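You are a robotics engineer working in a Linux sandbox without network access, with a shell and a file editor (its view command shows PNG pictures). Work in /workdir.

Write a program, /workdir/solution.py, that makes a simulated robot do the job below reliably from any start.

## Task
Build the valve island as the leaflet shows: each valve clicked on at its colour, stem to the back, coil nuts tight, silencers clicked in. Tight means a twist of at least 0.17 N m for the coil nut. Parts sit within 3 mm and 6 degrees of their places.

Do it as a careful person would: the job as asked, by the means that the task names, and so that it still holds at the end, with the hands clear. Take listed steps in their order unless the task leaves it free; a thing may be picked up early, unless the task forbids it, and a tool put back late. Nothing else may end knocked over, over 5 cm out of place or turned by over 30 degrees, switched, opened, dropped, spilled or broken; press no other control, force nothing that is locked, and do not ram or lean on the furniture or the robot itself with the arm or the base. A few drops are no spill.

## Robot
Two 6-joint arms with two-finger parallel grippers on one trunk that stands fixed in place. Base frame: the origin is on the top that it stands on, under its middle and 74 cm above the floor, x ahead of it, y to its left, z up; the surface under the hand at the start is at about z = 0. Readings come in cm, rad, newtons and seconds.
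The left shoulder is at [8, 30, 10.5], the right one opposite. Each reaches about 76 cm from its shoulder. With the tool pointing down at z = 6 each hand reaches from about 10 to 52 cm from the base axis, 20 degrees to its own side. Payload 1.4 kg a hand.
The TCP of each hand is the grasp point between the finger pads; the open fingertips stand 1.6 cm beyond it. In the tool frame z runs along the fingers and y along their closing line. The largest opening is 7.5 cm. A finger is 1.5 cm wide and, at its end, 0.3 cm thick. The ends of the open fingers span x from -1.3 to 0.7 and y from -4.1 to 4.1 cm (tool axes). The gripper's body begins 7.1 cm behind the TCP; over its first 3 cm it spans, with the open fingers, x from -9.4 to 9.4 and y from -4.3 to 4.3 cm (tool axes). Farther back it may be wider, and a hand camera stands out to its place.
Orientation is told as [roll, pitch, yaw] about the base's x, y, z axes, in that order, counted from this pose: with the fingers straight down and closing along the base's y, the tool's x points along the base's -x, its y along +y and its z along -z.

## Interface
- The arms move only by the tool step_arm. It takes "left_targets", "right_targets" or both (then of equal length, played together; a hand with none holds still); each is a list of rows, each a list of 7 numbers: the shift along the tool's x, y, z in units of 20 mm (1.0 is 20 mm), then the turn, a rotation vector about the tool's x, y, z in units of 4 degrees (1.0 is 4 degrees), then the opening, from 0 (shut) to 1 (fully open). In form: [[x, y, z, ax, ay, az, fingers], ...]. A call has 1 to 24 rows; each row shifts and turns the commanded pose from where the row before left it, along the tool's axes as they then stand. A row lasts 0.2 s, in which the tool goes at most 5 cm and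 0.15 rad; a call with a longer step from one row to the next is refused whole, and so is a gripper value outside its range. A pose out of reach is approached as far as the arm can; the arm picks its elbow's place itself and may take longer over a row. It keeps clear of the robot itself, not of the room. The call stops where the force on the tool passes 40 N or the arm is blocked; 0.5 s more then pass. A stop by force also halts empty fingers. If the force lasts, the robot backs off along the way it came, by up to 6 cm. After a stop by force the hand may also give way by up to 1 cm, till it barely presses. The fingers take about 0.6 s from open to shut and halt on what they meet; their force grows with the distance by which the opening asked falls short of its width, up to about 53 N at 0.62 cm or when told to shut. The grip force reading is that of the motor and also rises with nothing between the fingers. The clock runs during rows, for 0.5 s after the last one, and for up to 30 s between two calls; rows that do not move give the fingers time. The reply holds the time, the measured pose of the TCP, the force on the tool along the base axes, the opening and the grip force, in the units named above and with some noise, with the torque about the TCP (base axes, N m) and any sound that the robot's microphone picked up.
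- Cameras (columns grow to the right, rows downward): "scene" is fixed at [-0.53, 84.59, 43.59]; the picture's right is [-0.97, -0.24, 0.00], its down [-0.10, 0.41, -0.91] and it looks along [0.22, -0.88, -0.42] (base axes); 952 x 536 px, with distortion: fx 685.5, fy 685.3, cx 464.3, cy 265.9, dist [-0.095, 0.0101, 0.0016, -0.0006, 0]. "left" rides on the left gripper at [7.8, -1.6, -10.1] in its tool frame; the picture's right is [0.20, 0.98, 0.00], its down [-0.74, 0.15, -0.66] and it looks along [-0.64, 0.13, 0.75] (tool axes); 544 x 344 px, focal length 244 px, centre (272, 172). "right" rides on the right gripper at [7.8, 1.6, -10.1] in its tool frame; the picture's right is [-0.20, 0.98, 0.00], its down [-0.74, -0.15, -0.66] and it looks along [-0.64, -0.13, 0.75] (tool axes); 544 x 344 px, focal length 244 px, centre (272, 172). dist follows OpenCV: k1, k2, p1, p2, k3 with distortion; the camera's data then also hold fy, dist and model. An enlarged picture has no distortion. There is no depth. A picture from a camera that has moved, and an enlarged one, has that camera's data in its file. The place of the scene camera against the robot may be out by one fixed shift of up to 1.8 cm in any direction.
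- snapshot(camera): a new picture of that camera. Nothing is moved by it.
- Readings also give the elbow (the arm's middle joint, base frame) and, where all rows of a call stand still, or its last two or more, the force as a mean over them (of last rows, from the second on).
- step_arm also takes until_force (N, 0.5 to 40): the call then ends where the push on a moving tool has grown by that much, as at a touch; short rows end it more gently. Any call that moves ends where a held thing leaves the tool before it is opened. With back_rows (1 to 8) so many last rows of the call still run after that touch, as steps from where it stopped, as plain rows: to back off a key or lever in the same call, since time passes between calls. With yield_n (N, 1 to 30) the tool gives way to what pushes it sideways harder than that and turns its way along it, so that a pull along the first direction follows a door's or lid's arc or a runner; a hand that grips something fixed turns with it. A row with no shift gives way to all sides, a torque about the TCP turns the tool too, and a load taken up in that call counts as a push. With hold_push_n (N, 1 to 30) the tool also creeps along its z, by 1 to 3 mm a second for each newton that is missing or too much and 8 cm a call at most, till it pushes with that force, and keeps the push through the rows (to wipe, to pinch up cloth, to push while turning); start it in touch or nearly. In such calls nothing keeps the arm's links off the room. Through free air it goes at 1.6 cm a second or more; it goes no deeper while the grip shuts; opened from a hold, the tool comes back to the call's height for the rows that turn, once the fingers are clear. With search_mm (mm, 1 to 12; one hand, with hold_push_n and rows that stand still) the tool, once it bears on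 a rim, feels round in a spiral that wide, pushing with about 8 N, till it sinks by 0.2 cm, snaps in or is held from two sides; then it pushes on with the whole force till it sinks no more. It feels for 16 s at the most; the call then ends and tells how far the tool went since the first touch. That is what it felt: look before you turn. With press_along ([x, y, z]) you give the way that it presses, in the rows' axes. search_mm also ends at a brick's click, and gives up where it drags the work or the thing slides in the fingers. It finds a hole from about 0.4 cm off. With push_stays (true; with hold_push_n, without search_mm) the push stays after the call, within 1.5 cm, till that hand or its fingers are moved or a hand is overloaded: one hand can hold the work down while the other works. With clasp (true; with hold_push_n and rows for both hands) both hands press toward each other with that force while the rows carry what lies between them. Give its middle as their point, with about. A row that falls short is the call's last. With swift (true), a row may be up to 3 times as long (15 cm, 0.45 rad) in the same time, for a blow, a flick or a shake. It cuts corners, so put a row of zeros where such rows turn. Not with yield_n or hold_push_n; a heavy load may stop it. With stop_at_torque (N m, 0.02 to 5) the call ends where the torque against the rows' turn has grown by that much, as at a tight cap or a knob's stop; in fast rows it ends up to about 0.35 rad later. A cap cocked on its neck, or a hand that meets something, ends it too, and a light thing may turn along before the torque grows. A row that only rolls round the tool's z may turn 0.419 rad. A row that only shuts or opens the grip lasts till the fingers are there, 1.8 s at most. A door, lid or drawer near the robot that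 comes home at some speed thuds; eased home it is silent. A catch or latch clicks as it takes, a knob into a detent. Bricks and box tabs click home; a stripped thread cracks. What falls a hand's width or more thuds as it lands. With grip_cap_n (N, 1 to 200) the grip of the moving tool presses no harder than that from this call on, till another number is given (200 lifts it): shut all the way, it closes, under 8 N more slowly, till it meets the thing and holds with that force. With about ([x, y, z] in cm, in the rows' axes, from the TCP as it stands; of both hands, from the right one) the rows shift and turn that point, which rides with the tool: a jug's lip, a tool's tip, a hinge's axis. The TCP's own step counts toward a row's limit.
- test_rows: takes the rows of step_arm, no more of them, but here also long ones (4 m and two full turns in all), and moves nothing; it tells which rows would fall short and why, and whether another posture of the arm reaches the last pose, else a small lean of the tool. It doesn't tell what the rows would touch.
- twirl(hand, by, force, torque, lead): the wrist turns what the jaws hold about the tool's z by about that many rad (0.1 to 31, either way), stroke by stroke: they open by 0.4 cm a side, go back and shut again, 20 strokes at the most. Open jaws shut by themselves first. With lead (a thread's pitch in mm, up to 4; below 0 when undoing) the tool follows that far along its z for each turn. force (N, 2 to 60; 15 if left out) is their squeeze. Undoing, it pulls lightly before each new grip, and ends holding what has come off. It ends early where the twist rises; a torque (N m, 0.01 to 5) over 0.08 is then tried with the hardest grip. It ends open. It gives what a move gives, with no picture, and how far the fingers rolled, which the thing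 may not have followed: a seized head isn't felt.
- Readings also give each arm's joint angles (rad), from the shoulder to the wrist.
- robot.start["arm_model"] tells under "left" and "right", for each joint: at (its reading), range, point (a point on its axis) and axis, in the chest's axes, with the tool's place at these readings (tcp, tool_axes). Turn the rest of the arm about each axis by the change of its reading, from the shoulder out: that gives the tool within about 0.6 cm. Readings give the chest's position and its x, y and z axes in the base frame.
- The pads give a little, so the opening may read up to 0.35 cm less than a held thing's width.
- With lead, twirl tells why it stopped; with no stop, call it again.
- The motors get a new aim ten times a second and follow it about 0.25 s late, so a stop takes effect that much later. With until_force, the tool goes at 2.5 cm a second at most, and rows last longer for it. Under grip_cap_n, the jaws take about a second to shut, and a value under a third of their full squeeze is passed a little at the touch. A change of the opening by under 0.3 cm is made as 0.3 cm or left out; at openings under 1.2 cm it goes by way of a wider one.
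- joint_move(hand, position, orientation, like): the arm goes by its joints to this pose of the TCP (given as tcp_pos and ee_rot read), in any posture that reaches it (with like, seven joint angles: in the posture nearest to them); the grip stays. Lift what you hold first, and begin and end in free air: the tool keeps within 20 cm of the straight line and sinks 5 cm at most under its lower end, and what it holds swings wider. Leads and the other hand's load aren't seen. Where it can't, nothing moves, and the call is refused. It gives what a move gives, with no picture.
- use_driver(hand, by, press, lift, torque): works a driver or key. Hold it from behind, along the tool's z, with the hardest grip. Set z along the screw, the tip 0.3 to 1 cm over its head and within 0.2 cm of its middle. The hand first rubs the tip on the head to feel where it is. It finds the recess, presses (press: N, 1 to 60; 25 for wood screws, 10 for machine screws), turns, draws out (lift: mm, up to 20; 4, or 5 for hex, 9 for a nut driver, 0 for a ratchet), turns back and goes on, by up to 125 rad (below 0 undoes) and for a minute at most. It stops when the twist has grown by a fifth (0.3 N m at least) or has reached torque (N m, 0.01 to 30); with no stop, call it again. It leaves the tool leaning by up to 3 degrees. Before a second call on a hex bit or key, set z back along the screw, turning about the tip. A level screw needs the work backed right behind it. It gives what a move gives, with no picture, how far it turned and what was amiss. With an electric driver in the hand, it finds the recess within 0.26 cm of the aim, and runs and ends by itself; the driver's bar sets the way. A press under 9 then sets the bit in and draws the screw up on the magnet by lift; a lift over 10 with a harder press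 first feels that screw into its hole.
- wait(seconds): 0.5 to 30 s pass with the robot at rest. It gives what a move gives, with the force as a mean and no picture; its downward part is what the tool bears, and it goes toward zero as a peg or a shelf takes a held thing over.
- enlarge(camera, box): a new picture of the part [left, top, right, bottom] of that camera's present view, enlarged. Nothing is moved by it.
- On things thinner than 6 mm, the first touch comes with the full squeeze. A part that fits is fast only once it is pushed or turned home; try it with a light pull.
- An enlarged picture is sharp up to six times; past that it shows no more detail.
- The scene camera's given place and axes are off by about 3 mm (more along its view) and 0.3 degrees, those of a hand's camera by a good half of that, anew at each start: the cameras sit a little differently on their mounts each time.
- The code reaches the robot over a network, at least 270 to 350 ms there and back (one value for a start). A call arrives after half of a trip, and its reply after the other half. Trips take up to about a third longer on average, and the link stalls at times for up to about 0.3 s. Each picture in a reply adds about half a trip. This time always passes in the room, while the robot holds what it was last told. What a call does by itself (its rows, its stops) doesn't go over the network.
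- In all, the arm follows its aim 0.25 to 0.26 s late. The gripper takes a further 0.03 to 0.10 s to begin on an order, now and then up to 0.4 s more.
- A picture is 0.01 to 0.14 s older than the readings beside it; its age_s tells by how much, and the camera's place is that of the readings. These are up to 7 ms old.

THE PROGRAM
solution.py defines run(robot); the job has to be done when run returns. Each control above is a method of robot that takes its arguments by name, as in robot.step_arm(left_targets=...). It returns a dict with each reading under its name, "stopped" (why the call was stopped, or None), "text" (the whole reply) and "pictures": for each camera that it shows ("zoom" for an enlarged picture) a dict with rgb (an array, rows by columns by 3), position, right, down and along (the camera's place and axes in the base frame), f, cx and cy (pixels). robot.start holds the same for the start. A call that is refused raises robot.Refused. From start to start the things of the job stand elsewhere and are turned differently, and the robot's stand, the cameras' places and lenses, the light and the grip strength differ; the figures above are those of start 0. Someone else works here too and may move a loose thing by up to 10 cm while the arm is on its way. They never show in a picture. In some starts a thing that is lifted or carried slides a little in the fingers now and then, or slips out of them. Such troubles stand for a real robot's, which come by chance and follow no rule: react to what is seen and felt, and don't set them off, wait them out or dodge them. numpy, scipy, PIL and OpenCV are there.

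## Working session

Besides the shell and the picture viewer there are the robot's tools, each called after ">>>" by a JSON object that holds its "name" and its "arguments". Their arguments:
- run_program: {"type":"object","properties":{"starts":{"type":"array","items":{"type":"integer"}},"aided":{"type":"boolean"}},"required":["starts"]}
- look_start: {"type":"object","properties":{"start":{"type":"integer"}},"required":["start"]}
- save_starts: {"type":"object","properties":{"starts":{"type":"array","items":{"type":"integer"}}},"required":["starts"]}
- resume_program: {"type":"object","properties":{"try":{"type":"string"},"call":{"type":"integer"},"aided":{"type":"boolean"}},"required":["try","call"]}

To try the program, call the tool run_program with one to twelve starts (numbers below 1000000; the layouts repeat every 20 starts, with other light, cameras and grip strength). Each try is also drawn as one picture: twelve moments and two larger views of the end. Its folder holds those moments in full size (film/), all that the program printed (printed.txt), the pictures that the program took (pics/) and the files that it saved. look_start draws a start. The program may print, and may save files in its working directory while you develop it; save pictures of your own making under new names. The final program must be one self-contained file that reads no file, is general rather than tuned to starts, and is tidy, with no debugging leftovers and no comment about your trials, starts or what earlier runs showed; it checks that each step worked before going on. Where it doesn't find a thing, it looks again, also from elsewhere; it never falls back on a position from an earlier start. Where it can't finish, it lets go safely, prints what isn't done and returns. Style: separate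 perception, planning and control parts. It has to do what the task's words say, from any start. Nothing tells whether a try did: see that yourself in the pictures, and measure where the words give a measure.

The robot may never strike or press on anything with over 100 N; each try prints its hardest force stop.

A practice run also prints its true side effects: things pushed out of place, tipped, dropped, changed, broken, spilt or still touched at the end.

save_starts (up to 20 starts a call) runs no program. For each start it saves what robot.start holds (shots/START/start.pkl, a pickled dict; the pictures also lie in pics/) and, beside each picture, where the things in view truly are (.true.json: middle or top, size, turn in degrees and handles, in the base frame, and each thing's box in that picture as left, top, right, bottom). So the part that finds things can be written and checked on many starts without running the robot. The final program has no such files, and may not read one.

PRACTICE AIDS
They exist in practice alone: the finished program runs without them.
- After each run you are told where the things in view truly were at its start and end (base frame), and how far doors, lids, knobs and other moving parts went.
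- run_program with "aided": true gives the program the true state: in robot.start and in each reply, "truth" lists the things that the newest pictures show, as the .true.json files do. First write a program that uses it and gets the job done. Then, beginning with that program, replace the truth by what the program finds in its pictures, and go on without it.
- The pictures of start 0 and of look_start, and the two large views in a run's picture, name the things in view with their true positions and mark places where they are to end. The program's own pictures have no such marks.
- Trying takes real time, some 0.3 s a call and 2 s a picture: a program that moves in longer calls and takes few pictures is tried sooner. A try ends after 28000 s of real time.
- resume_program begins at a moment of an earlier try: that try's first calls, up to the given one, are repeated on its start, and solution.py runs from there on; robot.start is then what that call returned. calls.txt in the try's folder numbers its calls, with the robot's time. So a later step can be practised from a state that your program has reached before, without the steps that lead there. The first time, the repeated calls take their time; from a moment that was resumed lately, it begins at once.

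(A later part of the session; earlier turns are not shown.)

```bash
cd /workdir; sed -n 60,200p src/f_kinematics.py; cat src/a_geometry.py
```

```text
    def forward(self, q):
        T = np.zeros((*q.shape[:-1], 4, 4))
        T[..., :3, :3] = (self.wrist_axes(q) @ about(0, self.signs[4] * (q[..., 4] - math.pi / 2))
                          @ about(2, self.signs[5] * q[..., 5]) @ TOOL_DOWN)
        T[..., :3, 3] = self.joints(q)[..., 3, :] + T[..., :3, :3] @ self.tool
        T[..., 3, 3] = 1
        return T

    def backward(self, T):
        """The postures for tool poses, whatever the joints' limits."""
        wrist = T[..., :3, 3] - T[..., :3, :3] @ self.tool - self.base
        waist = np.arctan2(wrist[..., 1], wrist[..., 0])
        R = about(2, -waist) @ T[..., :3, :3] @ TOOL_DOWN
        pitch = np.arctan2(R[..., 0, 2], R[..., 2, 2]) + math.pi
        lean, roll = -np.arcsin(np.clip(R[..., 1, 2], -1, 1)), np.arctan2(R[..., 1, 0], R[..., 1, 1])
        upper, fore, drop = self.lengths
        out = np.hypot(wrist[..., 0], wrist[..., 1]) - drop * np.sin(pitch) - self.shoulder[0]
        up = wrist[..., 2] - drop * np.cos(pitch) - self.shoulder[1]
        bend = np.arccos(np.clip((out ** 2 + up ** 2 - upper ** 2 - fore ** 2) / (2 * upper * fore), -1, 1))
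        shoulder = np.arctan2(out, up) - np.arctan2(fore * np.sin(bend), upper + fore * np.cos(bend))
        elbow = bend - self.crook
        return self.signs * np.stack([waist, shoulder, elbow, pitch - shoulder - elbow, lean, roll], -1) + (
            0, 0, 0, 0, math.pi / 2, 0)

    def slope(self, q, point):
        """How a point of the tool moves with each joint."""
        poses = self.forward(q + 1e-5 * np.eye(7, 6))
        places = poses[:, :3, :3] @ point + poses[:, :3, 3]
        return (places[:6] - places[6]) / 1e-5

    def wind_up(self, q, force, point):
        """How far the joints' aims must lead for the tool to press with a force (N) at a point of its own."""
        return self.slope(q, point) @ force / 100 / STIFFNESS


class Calibration:
    """Where the tools and their cameras truly are for given readings; learnt from sights of the manifold.

    The state holds the manifold's place and turn, then for each arm six joint offsets, a shift and
    a small step of the camera on its mount.
    """

    RESIDUE = spread(0.09, 0.35 * DEG)

    def __init__(self, start):
        self.chains = {h: Chain(start["arm_model"][h], np.array(start["chest position"])) for h in HANDS}
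        self.mounts = {h: inverse(read_pose(start, h)) @ read_camera(start["pictures"][h]) for h in HANDS}
        self.rest = {h: self.chains[h].backward(read_pose(start, h)) for h in HANDS}
        arm = np.r_[np.array([1, 1, 1.5, 3.5, 3, 1.5]) * DEG, [0.35] * 3, [0.15] * 3, [0.2 * DEG] * 3]
        self.state, self.covariance = np.zeros(33), np.diag(np.r_[30, 30, 0.3, arm, arm] ** 2)

    def _terms(self, hand, state=None):
        terms = (self.state if state is None else state)[3 + 15 * HANDS.index(hand):][:15]
        rest = self.chains[hand].forward(self.rest[hand] + np.outer((0, 1), terms[:6]))[:, :3, 3]
        return terms[:6], terms[6:9] + rest[0] - rest[1], terms[9:]

    def manifold(self, state=None):
        x, y, turn = (self.state if state is None else state)[:3]
        return frame((x, y, 0), about(2, turn))

    def tool(self, hand, q, state=None):
        offsets, shift, _ = self._terms(hand, state)
        T = self.chains[hand].forward(q + offsets)
        T[..., :3, 3] += shift
        return T

    def mount(self, hand, state=None):
        return self.mounts[hand] @ from_step(self._terms(hand, state)[2])

    def camera(self, hand, q, state=None):
        return self.tool(hand, q, state) @ self.mount(hand, state)

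    def posture(self, hand, T):
        """The readings at which the tool truly is at the given poses."""
        offsets, shift, _ = self._terms(hand)
        T = np.array(T)
        T[..., :3, 3] -= shift
        return self.chains[hand].backward(T) - offsets

    def play(self, hand, q):
        """How much farther the elbow can stretch, and the wrist pitch down, by their readings and by their true angles.

        The two differ the more, the more the arm is stretched.
        """
        chain, (offsets, shift, _) = self.chains[hand], self._terms(hand)
        upper, fore = np.moveaxis(np.diff(chain.joints(q)[..., :3, :], axis=-2) @ shift, -1, 0)
        span = chain.lengths[0] * chain.lengths[1] * np.sin(np.maximum(q[..., 2] + chain.crook, 0.1))
        elbow, wrist = q[..., 2] + offsets[2] - (upper + fore) / span, q[..., 3] + offsets[3] + upper / span
        return np.minimum(q[..., 2], elbow + 0.1) - STRETCHED, np.minimum(chain.limits[3, 1] - q[..., 3], WRIST_STOP - wrist)

    def margin(self, hand, q):
        """How far postures are from the nearest limit of a joint, or from a stretched elbow."""
        low, high = self.chains[hand].limits.T
        return np.min([np.minimum(q - low, high - q).min(-1), *self.play(hand, q)], axis=0)

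    def leaning_posture(self, hand, T):
        """As posture; but where the wrist cannot pitch down so far, the tool leans outward as little as it must."""
        chain, T = self.chains[hand], np.array(T)
        for _ in range(5):
            q = self.posture(hand, T)
            excess, waist = np.maximum(0, 0.035 - self.play(hand, q)[1]), chain.signs[0] * q[..., 0]
            T[..., :3, :3] = about(2, waist) @ about(1, -0.6 * excess) @ about(2, -waist) @ T[..., :3, :3]
        return q

    def expect(self, hand, q, state=None):
        """The manifold's pose in the camera, its change with the state, and the noise of that model."""
        state = self.state if state is None else state
        seen = [inverse(self.camera(hand, q, x)) @ self.manifold(x) for x in state + 1e-5 * np.eye(34, 33, -1)]
        slope = np.array([to_step(inverse(seen[0]) @ T) for T in seen[1:]]).T / 1e-5
        lever = adjoint(inverse(self.manifold(state)) @ self.tool(hand, q, state))
        return seen[0], slope, lever @ self.RESIDUE @ lever.T

    def doubt(self, hand, q):
        """Covariance of a small step of the manifold, as that camera would see it."""
        _, slope, noise = self.expect(hand, q)
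        return slope @ self.covariance @ slope.T + noise

    def learn(self, hand, q, seen, covariance):
        """Takes in the manifold's pose as one camera saw it."""
        state = self.state
        for _ in range(3):
            expected, slope, noise = self.expect(hand, q, state)
            gain = self.covariance @ slope.T @ np.linalg.inv(slope @ self.covariance @ slope.T + noise + covariance)
            state = self.state + gain @ (to_step(inverse(expected) @ seen) + slope @ (state - self.state))
        self.state = state
        self.covariance = self.covariance - gain @ slope @ self.covariance
        self.covariance = (self.covariance + self.covariance.T) / 2

    def blend(self, hand, q, seen, covariance):
        """The likeliest pose of the manifold in the camera, from a sight of it and from the model."""
        expected, _, noise = self.expect(hand, q)
        return expected @ from_step(noise @ np.linalg.solve(noise + covariance, to_step(inverse(expected) @ seen)))
"""Builds the valve island: gaskets, valves, coils, coil nuts and silencers, in the leaflet's order.

The file has these parts: geometry, models of the things, perception, the arms' kinematics,
planning, control and the job itself. Lengths are in cm, angles in rad; a pose is a 4 x 4 matrix.
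"""
import collections
import contextlib
import copy
import functools
import itertools
import math
import re

import cv2
import numpy as np
from scipy import ndimage
from scipy.spatial import ConvexHull

# ======================================================================================
# Geometry
# ======================================================================================

X, Y, Z = np.eye(3)
CROSS = np.vstack([np.eye(3), -np.eye(3)])
DEG = math.pi / 180
SHINY = {"metal": ("mirror", "deck"), "black plastic": ("black", "sheen")}


def unit(v):
    return v / (np.linalg.norm(v) + 1e-12)


def wrap(angle):
    return (angle + math.pi) % (2 * math.pi) - math.pi


def rotation(vector):
    return cv2.Rodrigues(np.array(vector, float))[0]


def rotvec(R):
    axis = np.array([R[2, 1] - R[1, 2], R[0, 2] - R[2, 0], R[1, 0] - R[0, 1]]) / 2
    sine, cosine = np.linalg.norm(axis), (R[0, 0] + R[1, 1] + R[2, 2] - 1) / 2
    if cosine < -0.999:
        return cv2.Rodrigues(np.ascontiguousarray(R))[0].ravel()
    return axis * (math.atan2(sine, cosine) / sine if sine > 1e-9 else 1.0)


def aligning(a, b):
    """The least rotation that takes direction a to direction b."""
    axis = np.cross(a, b)
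    return rotation(unit(axis) * math.atan2(np.linalg.norm(axis), a @ b))


def angle_between(a, b):
    return math.atan2(np.linalg.norm(np.cross(a, b)), a @ b)


def frame(p=(0, 0, 0), R=None):
    T = np.eye(4)
    T[:3, 3] = p
    if R is not None:
        T[:3, :3] = R
    return T


def turned(vector):
    return frame(R=rotation(vector))


def shifted(T, shift):
    return frame(T[:3, 3] + shift, T[:3, :3])


def inverse(T):
    return frame(-T[:3, :3].T @ T[:3, 3], T[:3, :3].T)


def moved(T, points):
    return np.asarray(points) @ T[:3, :3].T + T[:3, 3]


def from_step(step):
    """A pose from three shifts and a rotation vector."""
    return frame(step[:3], rotation(step[3:]))


def to_step(T):
    return np.r_[T[:3, 3], rotvec(T[:3, :3])]


def between(A, B, share):
    turn = rotvec(A[:3, :3].T @ B[:3, :3])
    return frame(A[:3, 3] + share * (B[:3, 3] - A[:3, 3]), A[:3, :3] @ rotation(share * turn))


def separation(A, B):
    """Distance and angle between two poses."""
    step = to_step(inverse(A) @ B)
    return np.linalg.norm(step[:3]), np.linalg.norm(step[3:])


def skew(v):
    return np.array([[0, -v[2], v[1]], [v[2], 0, -v[0]], [-v[1], v[0], 0]])


def adjoint(T):
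    """Carries a small step from the frame T to its parent frame."""
    R = T[:3, :3]
    return np.block([[R, skew(T[:3, 3]) @ R], [np.zeros((3, 3)), R]])


def spread(shift, turn):
    """A covariance of small steps from its standard deviations."""
    return np.diag(np.r_[np.broadcast_to(shift, 3), np.broadcast_to(turn, 3)] ** 2.0)


class Solid:
    """A convex solid: what lies behind all its planes and, with a radius, within it of its axis."""

    def __init__(self, material, planes, corners, lines=(), axis=None, rims=(), weight=1.0):
        self.material, self.weight = material, weight
        self.planes = np.array(planes, float)
        self.corners = np.array(corners, float)
        self.lines, self.axis, self.rims = lines, axis, rims
        self.middle = (self.corners.min(0) + self.corners.max(0)) / 2
        self.reach = np.linalg.norm(self.corners - self.middle, axis=1).max()
        self.side_material = material

    def placed(self, T):
        """The same solid at a pose."""
        normals = self.planes[:, :3] @ T[:3, :3].T
        axis = self.axis and (moved(T, self.axis[0]), T[:3, :3] @ self.axis[1], self.axis[2])
        solid = Solid(self.material, np.c_[normals, self.planes[:, 3] + normals @ T[:3, 3]], moved(T, self.corners),
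                      [moved(T, line) for line in self.lines], axis, self.rims, self.weight)
        solid.side_material = self.side_material
        return solid

    def hit(self, origin, rays):
        """Depth and face at which the rays enter; the depth is infinite for a miss."""
        slope = rays @ self.planes[:, :3].T
        slope[np.abs(slope) < 1e-9] = 1e-9
        depth = (self.planes[:, 3] - self.planes[:, :3] @ origin) / slope
        enter = np.where(slope < 0, depth, -np.inf)
        near, face = enter.max(1), enter.argmax(1)
        far = np.where(slope > 0, depth, np.inf).min(1)
        if self.axis is not None:
            foot, along, radius = self.axis
            offset = origin - foot
            offset = offset - (offset @ along) * along
            across = rays - np.outer(rays @ along, along)
            a, b = (across ** 2).sum(1) + 1e-12, across @ offset
            root = b * b - a * (offset @ offset - radius ** 2)
            half = np.sqrt(np.maximum(root, 0))
            side = np.where(root > 0, (-b - half) / a, np.inf)
            face = np.where(side > near, len(self.planes), face)
            near, far = np.maximum(near, side), np.minimum(far, (-b + half) / a)
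        return np.where((near < far) & (near > 0), near, np.inf), face

    def face(self, number, R):
        """What a face looks like when the solid is turned by R: shiny ones mirror the mat, or from above the light."""
        if number == len(self.planes):
            return self.side_material
        if self.material in SHINY:
            return SHINY[self.material][int(R[2] @ self.planes[number, :3] > 0.5)]
        return self.material

    def distance(self, points):
        """Distance of points from the solid, below zero inside it."""
        beyond = points @ self.planes[:, :3].T - self.planes[:, 3]
        if self.axis is not None:
            foot, along, radius = self.axis
            offset = points - foot
            beyond = np.c_[beyond, np.linalg.norm(offset - np.outer(offset @ along, along), axis=1) - radius]
        if beyond.shape[1] not in (3, 6):
            return beyond.max(1)
        return np.linalg.norm(np.maximum(beyond, 0), axis=1) + np.minimum(beyond.max(1), 0)

    def outline(self, eye, spacing):
        """Points on the edges that an eye may see, with their tangents."""
        points, tangents, lines = [np.zeros((0, 3))], [np.zeros((0, 3))], list(self.lines)
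        if self.axis is not None:
            foot, along, radius = self.axis
            toward = eye - foot - ((eye - foot) @ along) * along
            u = unit(toward)
            v = np.cross(along, u)
            count = max(12, int(2 * math.pi * radius / spacing))
            angle = (np.arange(count)[:, None] + 0.5) * 2 * math.pi / count
            for height in self.rims:
                points.append(foot + height * along + radius * (np.cos(angle) * u + np.sin(angle) * v))
                tangents.append(np.cos(angle) * v - np.sin(angle) * u)
            length = self.planes[0, 3] + self.planes[1, 3]
            cosine = radius / (np.linalg.norm(toward) + 1e-9)
            if length > 0.2 and cosine < 1:
                for sign in (1, -1):
                    side = foot + radius * (cosine * u + sign * math.sqrt(1 - cosine ** 2) * v)
                    lines.append((side, side + length * along))
        for a, b in lines:
            count = max(1, int(np.linalg.norm(b - a) / spacing))
            points.append(a + (np.arange(count)[:, None] + 0.5) / count * (b - a))
            tangents.append(np.tile(unit(b - a), (count, 1)))
        return np.vstack(points), np.vstack(tangents)

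    def skin(self, spacing):
        """Points spread over the solid's surface."""
        hull = ConvexHull(self.corners, qhull_options="QJ")
        points = []
        for a, b, c in self.corners[hull.simplices]:
            n = int(max(np.linalg.norm(b - a), np.linalg.norm(c - a), np.linalg.norm(c - b)) / spacing * 2) + 1
            points += [a + (b - a) * i / n + (c - a) * j / n for i in range(n + 1) for j in range(n + 1 - i)]
        points = np.vstack([self.corners[::1 if self.axis is None else 2], points])
        return points[np.sort(np.unique(np.round(points / spacing), axis=0, return_index=True)[1])]


def box(material, x, y, z, bevel=0.0, weight=1.0):
    """A box from its extents; a bevel draws its edges in."""
    low, high = np.array([x, y, z], float).T
    planes = [np.r_[s * a, s * (high if s > 0 else low) @ a] for a in (Z, X, Y) for s in (1, -1)]
    corners = np.array(list(itertools.product(x, y, z)), float)
    inner = corners - 0.4 * bevel * np.sign(corners - (low + high) / 2)
    lines = [(inner[i], inner[j]) for i, j in itertools.combinations(range(8), 2)
             if (i ^ j) in (1, 2, 4) and np.linalg.norm(inner[i] - inner[j]) > 0.05]
    flat = int(np.argmin(high - low))
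    if (high - low)[flat] < 0.05:
        lines = [(a, b) for a, b in lines if a[flat] > (low + high)[flat] / 2]
    return Solid(material, planes, corners, lines, weight=weight)


def cylinder(material, foot, radius, length, along=Z, rims=(0, 1), weight=1.0, side=None):
    foot, along = np.array(foot, float), np.array(along, float)
    u = unit(np.cross(along, (0.3, 0.5, 0.8)))
    ring = [radius * (math.cos(a) * u + math.sin(a) * np.cross(along, u)) for a in np.arange(16) * math.pi / 8]
    planes = [np.r_[along, along @ foot + length], np.r_[-along, -along @ foot]]
    corners = np.vstack([foot + ring, foot + length * along + ring])
    solid = Solid(material, planes, corners, axis=(foot, along, radius),
                  rims=[length * r for r in rims], weight=weight)
    solid.side_material = side or material
    return solid


def disc(material, middle, radius, along=Z, weight=1.0):
    """A round mark or the mouth of a hole on a face."""
    return cylinder(material, middle, radius, 0.004, along, rims=(1,), weight=weight)


def polytope(material, corners, lines=()):
    corners = np.array(corners, float)
    planes = np.unique(np.round(ConvexHull(corners).equations, 5), axis=0) * (1, 1, 1, -1)
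    return Solid(material, planes, corners, [(corners[i], corners[j]) for i, j in lines])


class Shape:
    """A rigid thing made of solids; marks show in pictures but take up no room."""

    def __init__(self, solids, marks=()):
        self.solids, self.marks = list(solids), list(marks)
        self.visible = self.solids + self.marks
        self.corners = np.vstack([s.corners for s in self.solids])
        self.low, self.high = self.corners.min(0), self.corners.max(0)
        self.middle = (self.low + self.high) / 2
        self.reach = np.linalg.norm(self.corners - self.middle, axis=1).max()

    def skin(self):
        return np.vstack([self.corners[::2]] + [s.skin(1.0) for s in self.solids])

    def distance(self, points):
        return np.min([s.distance(points) for s in self.solids], axis=0)

    def joined(self, other, T):
        """This shape with another fixed to it at a pose."""
        return Shape(self.solids + [s.placed(T) for s in other.solids], self.marks + [s.placed(T) for s in other.marks])


def cast(bodies, origin, rays):
    """What unit rays meet first among (shape, pose) bodies: depth, body, solid and face numbers."""
    depth = np.full(len(rays), np.inf)
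    what = np.full((len(rays), 3), -1)
    for b, (shape, pose) in enumerate(bodies):
        start, local = moved(inverse(pose), origin), rays @ pose[:3, :3]
        for s, solid in enumerate(shape.visible):
            offset = solid.middle - start
            close = np.flatnonzero(offset @ offset - (local @ offset) ** 2 < solid.reach ** 2)
            if len(close):
                found, face = solid.hit(start, local[close])
                nearer = found < depth[close]
                index = close[nearer]
                depth[index], what[index, 0], what[index, 1], what[index, 2] = found[nearer], b, s, face[nearer]
    return depth, what


def materials(bodies, what):
    """The material of each face that cast has met."""
    _, first, index = np.unique((what + 1) @ (65536, 256, 1), return_index=True, return_inverse=True)
    names = ["none" if body < 0 else bodies[body][0].visible[solid].face(face, bodies[body][1][:3, :3])
             for body, solid, face in what[first]]
    return np.array(names, str)[index]
```

```bash
cd /workdir; ls; wc -l src/*; cat dev/build.sh; cat src/a_geometry.py
```

```text
__pycache__
dev
layouts.txt
pics
runs
shots
solution.py
src
start0
v
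   297 src/a_geometry.py
   151 src/b_models.py
   246 src/c_vision.py
   240 src/d_detect.py
   336 src/e_scene.py
   192 src/f_kinematics.py
   451 src/g_planning.py
   213 src/h_control.py
   283 src/i_skills.py
   356 src/j_fitting.py
   111 src/k_job.py
  2876 total
#!/bin/bash
# build.sh: final program.  build.sh extra...: development program with logging and extras
cd /workdir
if [ $# -eq 0 ]; then cat src/[a-z]_*.py | grep -v '#dev$' > solution.py; else cat src/[a-z]_*.py "$@" > solution.py; fi
python -m py_compile solution.py
"""Builds the valve island: gaskets, valves, coils, coil nuts and silencers, in the leaflet's order.

The file has these parts: geometry, models of the things, perception, the arms' kinematics,
planning, control and the job itself. Lengths are in cm, angles in rad; a pose is a 4 x 4 matrix.
"""
import collections
import contextlib
import copy
import functools
import itertools
import math
import re

import cv2
import numpy as np
from scipy import ndimage
from scipy.spatial import ConvexHull

# ======================================================================================
# Geometry
# ======================================================================================

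X, Y, Z = np.eye(3)
CROSS = np.vstack([np.eye(3), -np.eye(3)])
DEG = math.pi / 180
SHINY = {"metal": ("mirror", "deck"), "black plastic": ("black", "sheen")}


def unit(v):
    return v / (np.linalg.norm(v) + 1e-12)


def wrap(angle):
    return (angle + math.pi) % (2 * math.pi) - math.pi


def rotation(vector):
    return cv2.Rodrigues(np.array(vector, float))[0]


def rotvec(R):
    axis = np.array([R[2, 1] - R[1, 2], R[0, 2] - R[2, 0], R[1, 0] - R[0, 1]]) / 2
    sine, cosine = np.linalg.norm(axis), (R[0, 0] + R[1, 1] + R[2, 2] - 1) / 2
    if cosine < -0.999:
        return cv2.Rodrigues(np.ascontiguousarray(R))[0].ravel()
    return axis * (math.atan2(sine, cosine) / sine if sine > 1e-9 else 1.0)


def aligning(a, b):
    """The least rotation that takes direction a to direction b."""
    axis = np.cross(a, b)
    return rotation(unit(axis) * math.atan2(np.linalg.norm(axis), a @ b))


def angle_between(a, b):
    return math.atan2(np.linalg.norm(np.cross(a, b)), a @ b)


def frame(p=(0, 0, 0), R=None):
    T = np.eye(4)
    T[:3, 3] = p
    if R is not None:
        T[:3, :3] = R
    return T


def turned(vector):
    return frame(R=rotation(vector))


def shifted(T, shift):
    return frame(T[:3, 3] + shift, T[:3, :3])


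def inverse(T):
    return frame(-T[:3, :3].T @ T[:3, 3], T[:3, :3].T)


def moved(T, points):
    return np.asarray(points) @ T[:3, :3].T + T[:3, 3]


def from_step(step):
    """A pose from three shifts and a rotation vector."""
    return frame(step[:3], rotation(step[3:]))


def to_step(T):
    return np.r_[T[:3, 3], rotvec(T[:3, :3])]


def between(A, B, share):
    turn = rotvec(A[:3, :3].T @ B[:3, :3])
    return frame(A[:3, 3] + share * (B[:3, 3] - A[:3, 3]), A[:3, :3] @ rotation(share * turn))


def separation(A, B):
    """Distance and angle between two poses."""
    step = to_step(inverse(A) @ B)
    return np.linalg.norm(step[:3]), np.linalg.norm(step[3:])


def skew(v):
    return np.array([[0, -v[2], v[1]], [v[2], 0, -v[0]], [-v[1], v[0], 0]])


def adjoint(T):
    """Carries a small step from the frame T to its parent frame."""
    R = T[:3, :3]
    return np.block([[R, skew(T[:3, 3]) @ R], [np.zeros((3, 3)), R]])


def spread(shift, turn):
    """A covariance of small steps from its standard deviations."""
    return np.diag(np.r_[np.broadcast_to(shift, 3), np.broadcast_to(turn, 3)] ** 2.0)


class Solid:
    """A convex solid: what lies behind all its planes and, with a radius, within it of its axis."""

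    def __init__(self, material, planes, corners, lines=(), axis=None, rims=(), weight=1.0):
        self.material, self.weight = material, weight
        self.planes = np.array(planes, float)
        self.corners = np.array(corners, float)
        self.lines, self.axis, self.rims = lines, axis, rims
        self.middle = (self.corners.min(0) + self.corners.max(0)) / 2
        self.reach = np.linalg.norm(self.corners - self.middle, axis=1).max()
        self.side_material = material

    def placed(self, T):
        """The same solid at a pose."""
        normals = self.planes[:, :3] @ T[:3, :3].T
        axis = self.axis and (moved(T, self.axis[0]), T[:3, :3] @ self.axis[1], self.axis[2])
        solid = Solid(self.material, np.c_[normals, self.planes[:, 3] + normals @ T[:3, 3]], moved(T, self.corners),
                      [moved(T, line) for line in self.lines], axis, self.rims, self.weight)
        solid.side_material = self.side_material
        return solid

    def hit(self, origin, rays):
        """Depth and face at which the rays enter; the depth is infinite for a miss."""
        slope = rays @ self.planes[:, :3].T
        slope[np.abs(slope) < 1e-9] = 1e-9
        depth = (self.planes[:, 3] - self.planes[:, :3] @ origin) / slope
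        enter = np.where(slope < 0, depth, -np.inf)
        near, face = enter.max(1), enter.argmax(1)
        far = np.where(slope > 0, depth, np.inf).min(1)
        if self.axis is not None:
            foot, along, radius = self.axis
            offset = origin - foot
            offset = offset - (offset @ along) * along
            across = rays - np.outer(rays @ along, along)
            a, b = (across ** 2).sum(1) + 1e-12, across @ offset
            root = b * b - a * (offset @ offset - radius ** 2)
            half = np.sqrt(np.maximum(root, 0))
            side = np.where(root > 0, (-b - half) / a, np.inf)
            face = np.where(side > near, len(self.planes), face)
            near, far = np.maximum(near, side), np.minimum(far, (-b + half) / a)
        return np.where((near < far) & (near > 0), near, np.inf), face

    def face(self, number, R):
        """What a face looks like when the solid is turned by R: shiny ones mirror the mat, or from above the light."""
        if number == len(self.planes):
            return self.side_material
        if self.material in SHINY:
            return SHINY[self.material][int(R[2] @ self.planes[number, :3] > 0.5)]
        return self.material

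    def distance(self, points):
        """Distance of points from the solid, below zero inside it."""
        beyond = points @ self.planes[:, :3].T - self.planes[:, 3]
        if self.axis is not None:
            foot, along, radius = self.axis
            offset = points - foot
            beyond = np.c_[beyond, np.linalg.norm(offset - np.outer(offset @ along, along), axis=1) - radius]
        if beyond.shape[1] not in (3, 6):
            return beyond.max(1)
        return np.linalg.norm(np.maximum(beyond, 0), axis=1) + np.minimum(beyond.max(1), 0)

    def outline(self, eye, spacing):
        """Points on the edges that an eye may see, with their tangents."""
        points, tangents, lines = [np.zeros((0, 3))], [np.zeros((0, 3))], list(self.lines)
        if self.axis is not None:
            foot, along, radius = self.axis
            toward = eye - foot - ((eye - foot) @ along) * along
            u = unit(toward)
            v = np.cross(along, u)
            count = max(12, int(2 * math.pi * radius / spacing))
            angle = (np.arange(count)[:, None] + 0.5) * 2 * math.pi / count
            for height in self.rims:
                points.append(foot + height * along + radius * (np.cos(angle) * u + np.sin(angle) * v))
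                tangents.append(np.cos(angle) * v - np.sin(angle) * u)
            length = self.planes[0, 3] + self.planes[1, 3]
            cosine = radius / (np.linalg.norm(toward) + 1e-9)
            if length > 0.2 and cosine < 1:
                for sign in (1, -1):
                    side = foot + radius * (cosine * u + sign * math.sqrt(1 - cosine ** 2) * v)
                    lines.append((side, side + length * along))
        for a, b in lines:
            count = max(1, int(np.linalg.norm(b - a) / spacing))
            points.append(a + (np.arange(count)[:, None] + 0.5) / count * (b - a))
            tangents.append(np.tile(unit(b - a), (count, 1)))
        return np.vstack(points), np.vstack(tangents)

    def skin(self, spacing):
        """Points spread over the solid's surface."""
        hull = ConvexHull(self.corners, qhull_options="QJ")
        points = []
        for a, b, c in self.corners[hull.simplices]:
            n = int(max(np.linalg.norm(b - a), np.linalg.norm(c - a), np.linalg.norm(c - b)) / spacing * 2) + 1
            points += [a + (b - a) * i / n + (c - a) * j / n for i in range(n + 1) for j in range(n + 1 - i)]
        points = np.vstack([self.corners[::1 if self.axis is None else 2], points])
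        return points[np.sort(np.unique(np.round(points / spacing), axis=0, return_index=True)[1])]


def box(material, x, y, z, bevel=0.0, weight=1.0):
    """A box from its extents; a bevel draws its edges in."""
    low, high = np.array([x, y, z], float).T
    planes = [np.r_[s * a, s * (high if s > 0 else low) @ a] for a in (Z, X, Y) for s in (1, -1)]
    corners = np.array(list(itertools.product(x, y, z)), float)
    inner = corners - 0.4 * bevel * np.sign(corners - (low + high) / 2)
    lines = [(inner[i], inner[j]) for i, j in itertools.combinations(range(8), 2)
             if (i ^ j) in (1, 2, 4) and np.linalg.norm(inner[i] - inner[j]) > 0.05]
    flat = int(np.argmin(high - low))
    if (high - low)[flat] < 0.05:
        lines = [(a, b) for a, b in lines if a[flat] > (low + high)[flat] / 2]
    return Solid(material, planes, corners, lines, weight=weight)


def cylinder(material, foot, radius, length, along=Z, rims=(0, 1), weight=1.0, side=None):
    foot, along = np.array(foot, float), np.array(along, float)
    u = unit(np.cross(along, (0.3, 0.5, 0.8)))
    ring = [radius * (math.cos(a) * u + math.sin(a) * np.cross(along, u)) for a in np.arange(16) * math.pi / 8]
    planes = [np.r_[along, along @ foot + length], np.r_[-along, -along @ foot]]
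    corners = np.vstack([foot + ring, foot + length * along + ring])
    solid = Solid(material, planes, corners, axis=(foot, along, radius),
                  rims=[length * r for r in rims], weight=weight)
    solid.side_material = side or material
    return solid


def disc(material, middle, radius, along=Z, weight=1.0):
    """A round mark or the mouth of a hole on a face."""
    return cylinder(material, middle, radius, 0.004, along, rims=(1,), weight=weight)


def polytope(material, corners, lines=()):
    corners = np.array(corners, float)
    planes = np.unique(np.round(ConvexHull(corners).equations, 5), axis=0) * (1, 1, 1, -1)
    return Solid(material, planes, corners, [(corners[i], corners[j]) for i, j in lines])


class Shape:
    """A rigid thing made of solids; marks show in pictures but take up no room."""

    def __init__(self, solids, marks=()):
        self.solids, self.marks = list(solids), list(marks)
        self.visible = self.solids + self.marks
        self.corners = np.vstack([s.corners for s in self.solids])
        self.low, self.high = self.corners.min(0), self.corners.max(0)
        self.middle = (self.low + self.high) / 2
        self.reach = np.linalg.norm(self.corners - self.middle, axis=1).max()

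    def skin(self):
        return np.vstack([self.corners[::2]] + [s.skin(1.0) for s in self.solids])

    def distance(self, points):
        return np.min([s.distance(points) for s in self.solids], axis=0)

    def joined(self, other, T):
        """This shape with another fixed to it at a pose."""
        return Shape(self.solids + [s.placed(T) for s in other.solids], self.marks + [s.placed(T) for s in other.marks])


def cast(bodies, origin, rays):
    """What unit rays meet first among (shape, pose) bodies: depth, body, solid and face numbers."""
    depth = np.full(len(rays), np.inf)
    what = np.full((len(rays), 3), -1)
    for b, (shape, pose) in enumerate(bodies):
        start, local = moved(inverse(pose), origin), rays @ pose[:3, :3]
        for s, solid in enumerate(shape.visible):
            offset = solid.middle - start
            close = np.flatnonzero(offset @ offset - (local @ offset) ** 2 < solid.reach ** 2)
            if len(close):
                found, face = solid.hit(start, local[close])
                nearer = found < depth[close]
                index = close[nearer]
                depth[index], what[index, 0], what[index, 1], what[index, 2] = found[nearer], b, s, face[nearer]
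    return depth, what


def materials(bodies, what):
    """The material of each face that cast has met."""
    _, first, index = np.unique((what + 1) @ (65536, 256, 1), return_index=True, return_inverse=True)
    names = ["none" if body < 0 else bodies[body][0].visible[solid].face(face, bodies[body][1][:3, :3])
             for body, solid, face in what[first]]
    return np.array(names, str)[index]
```

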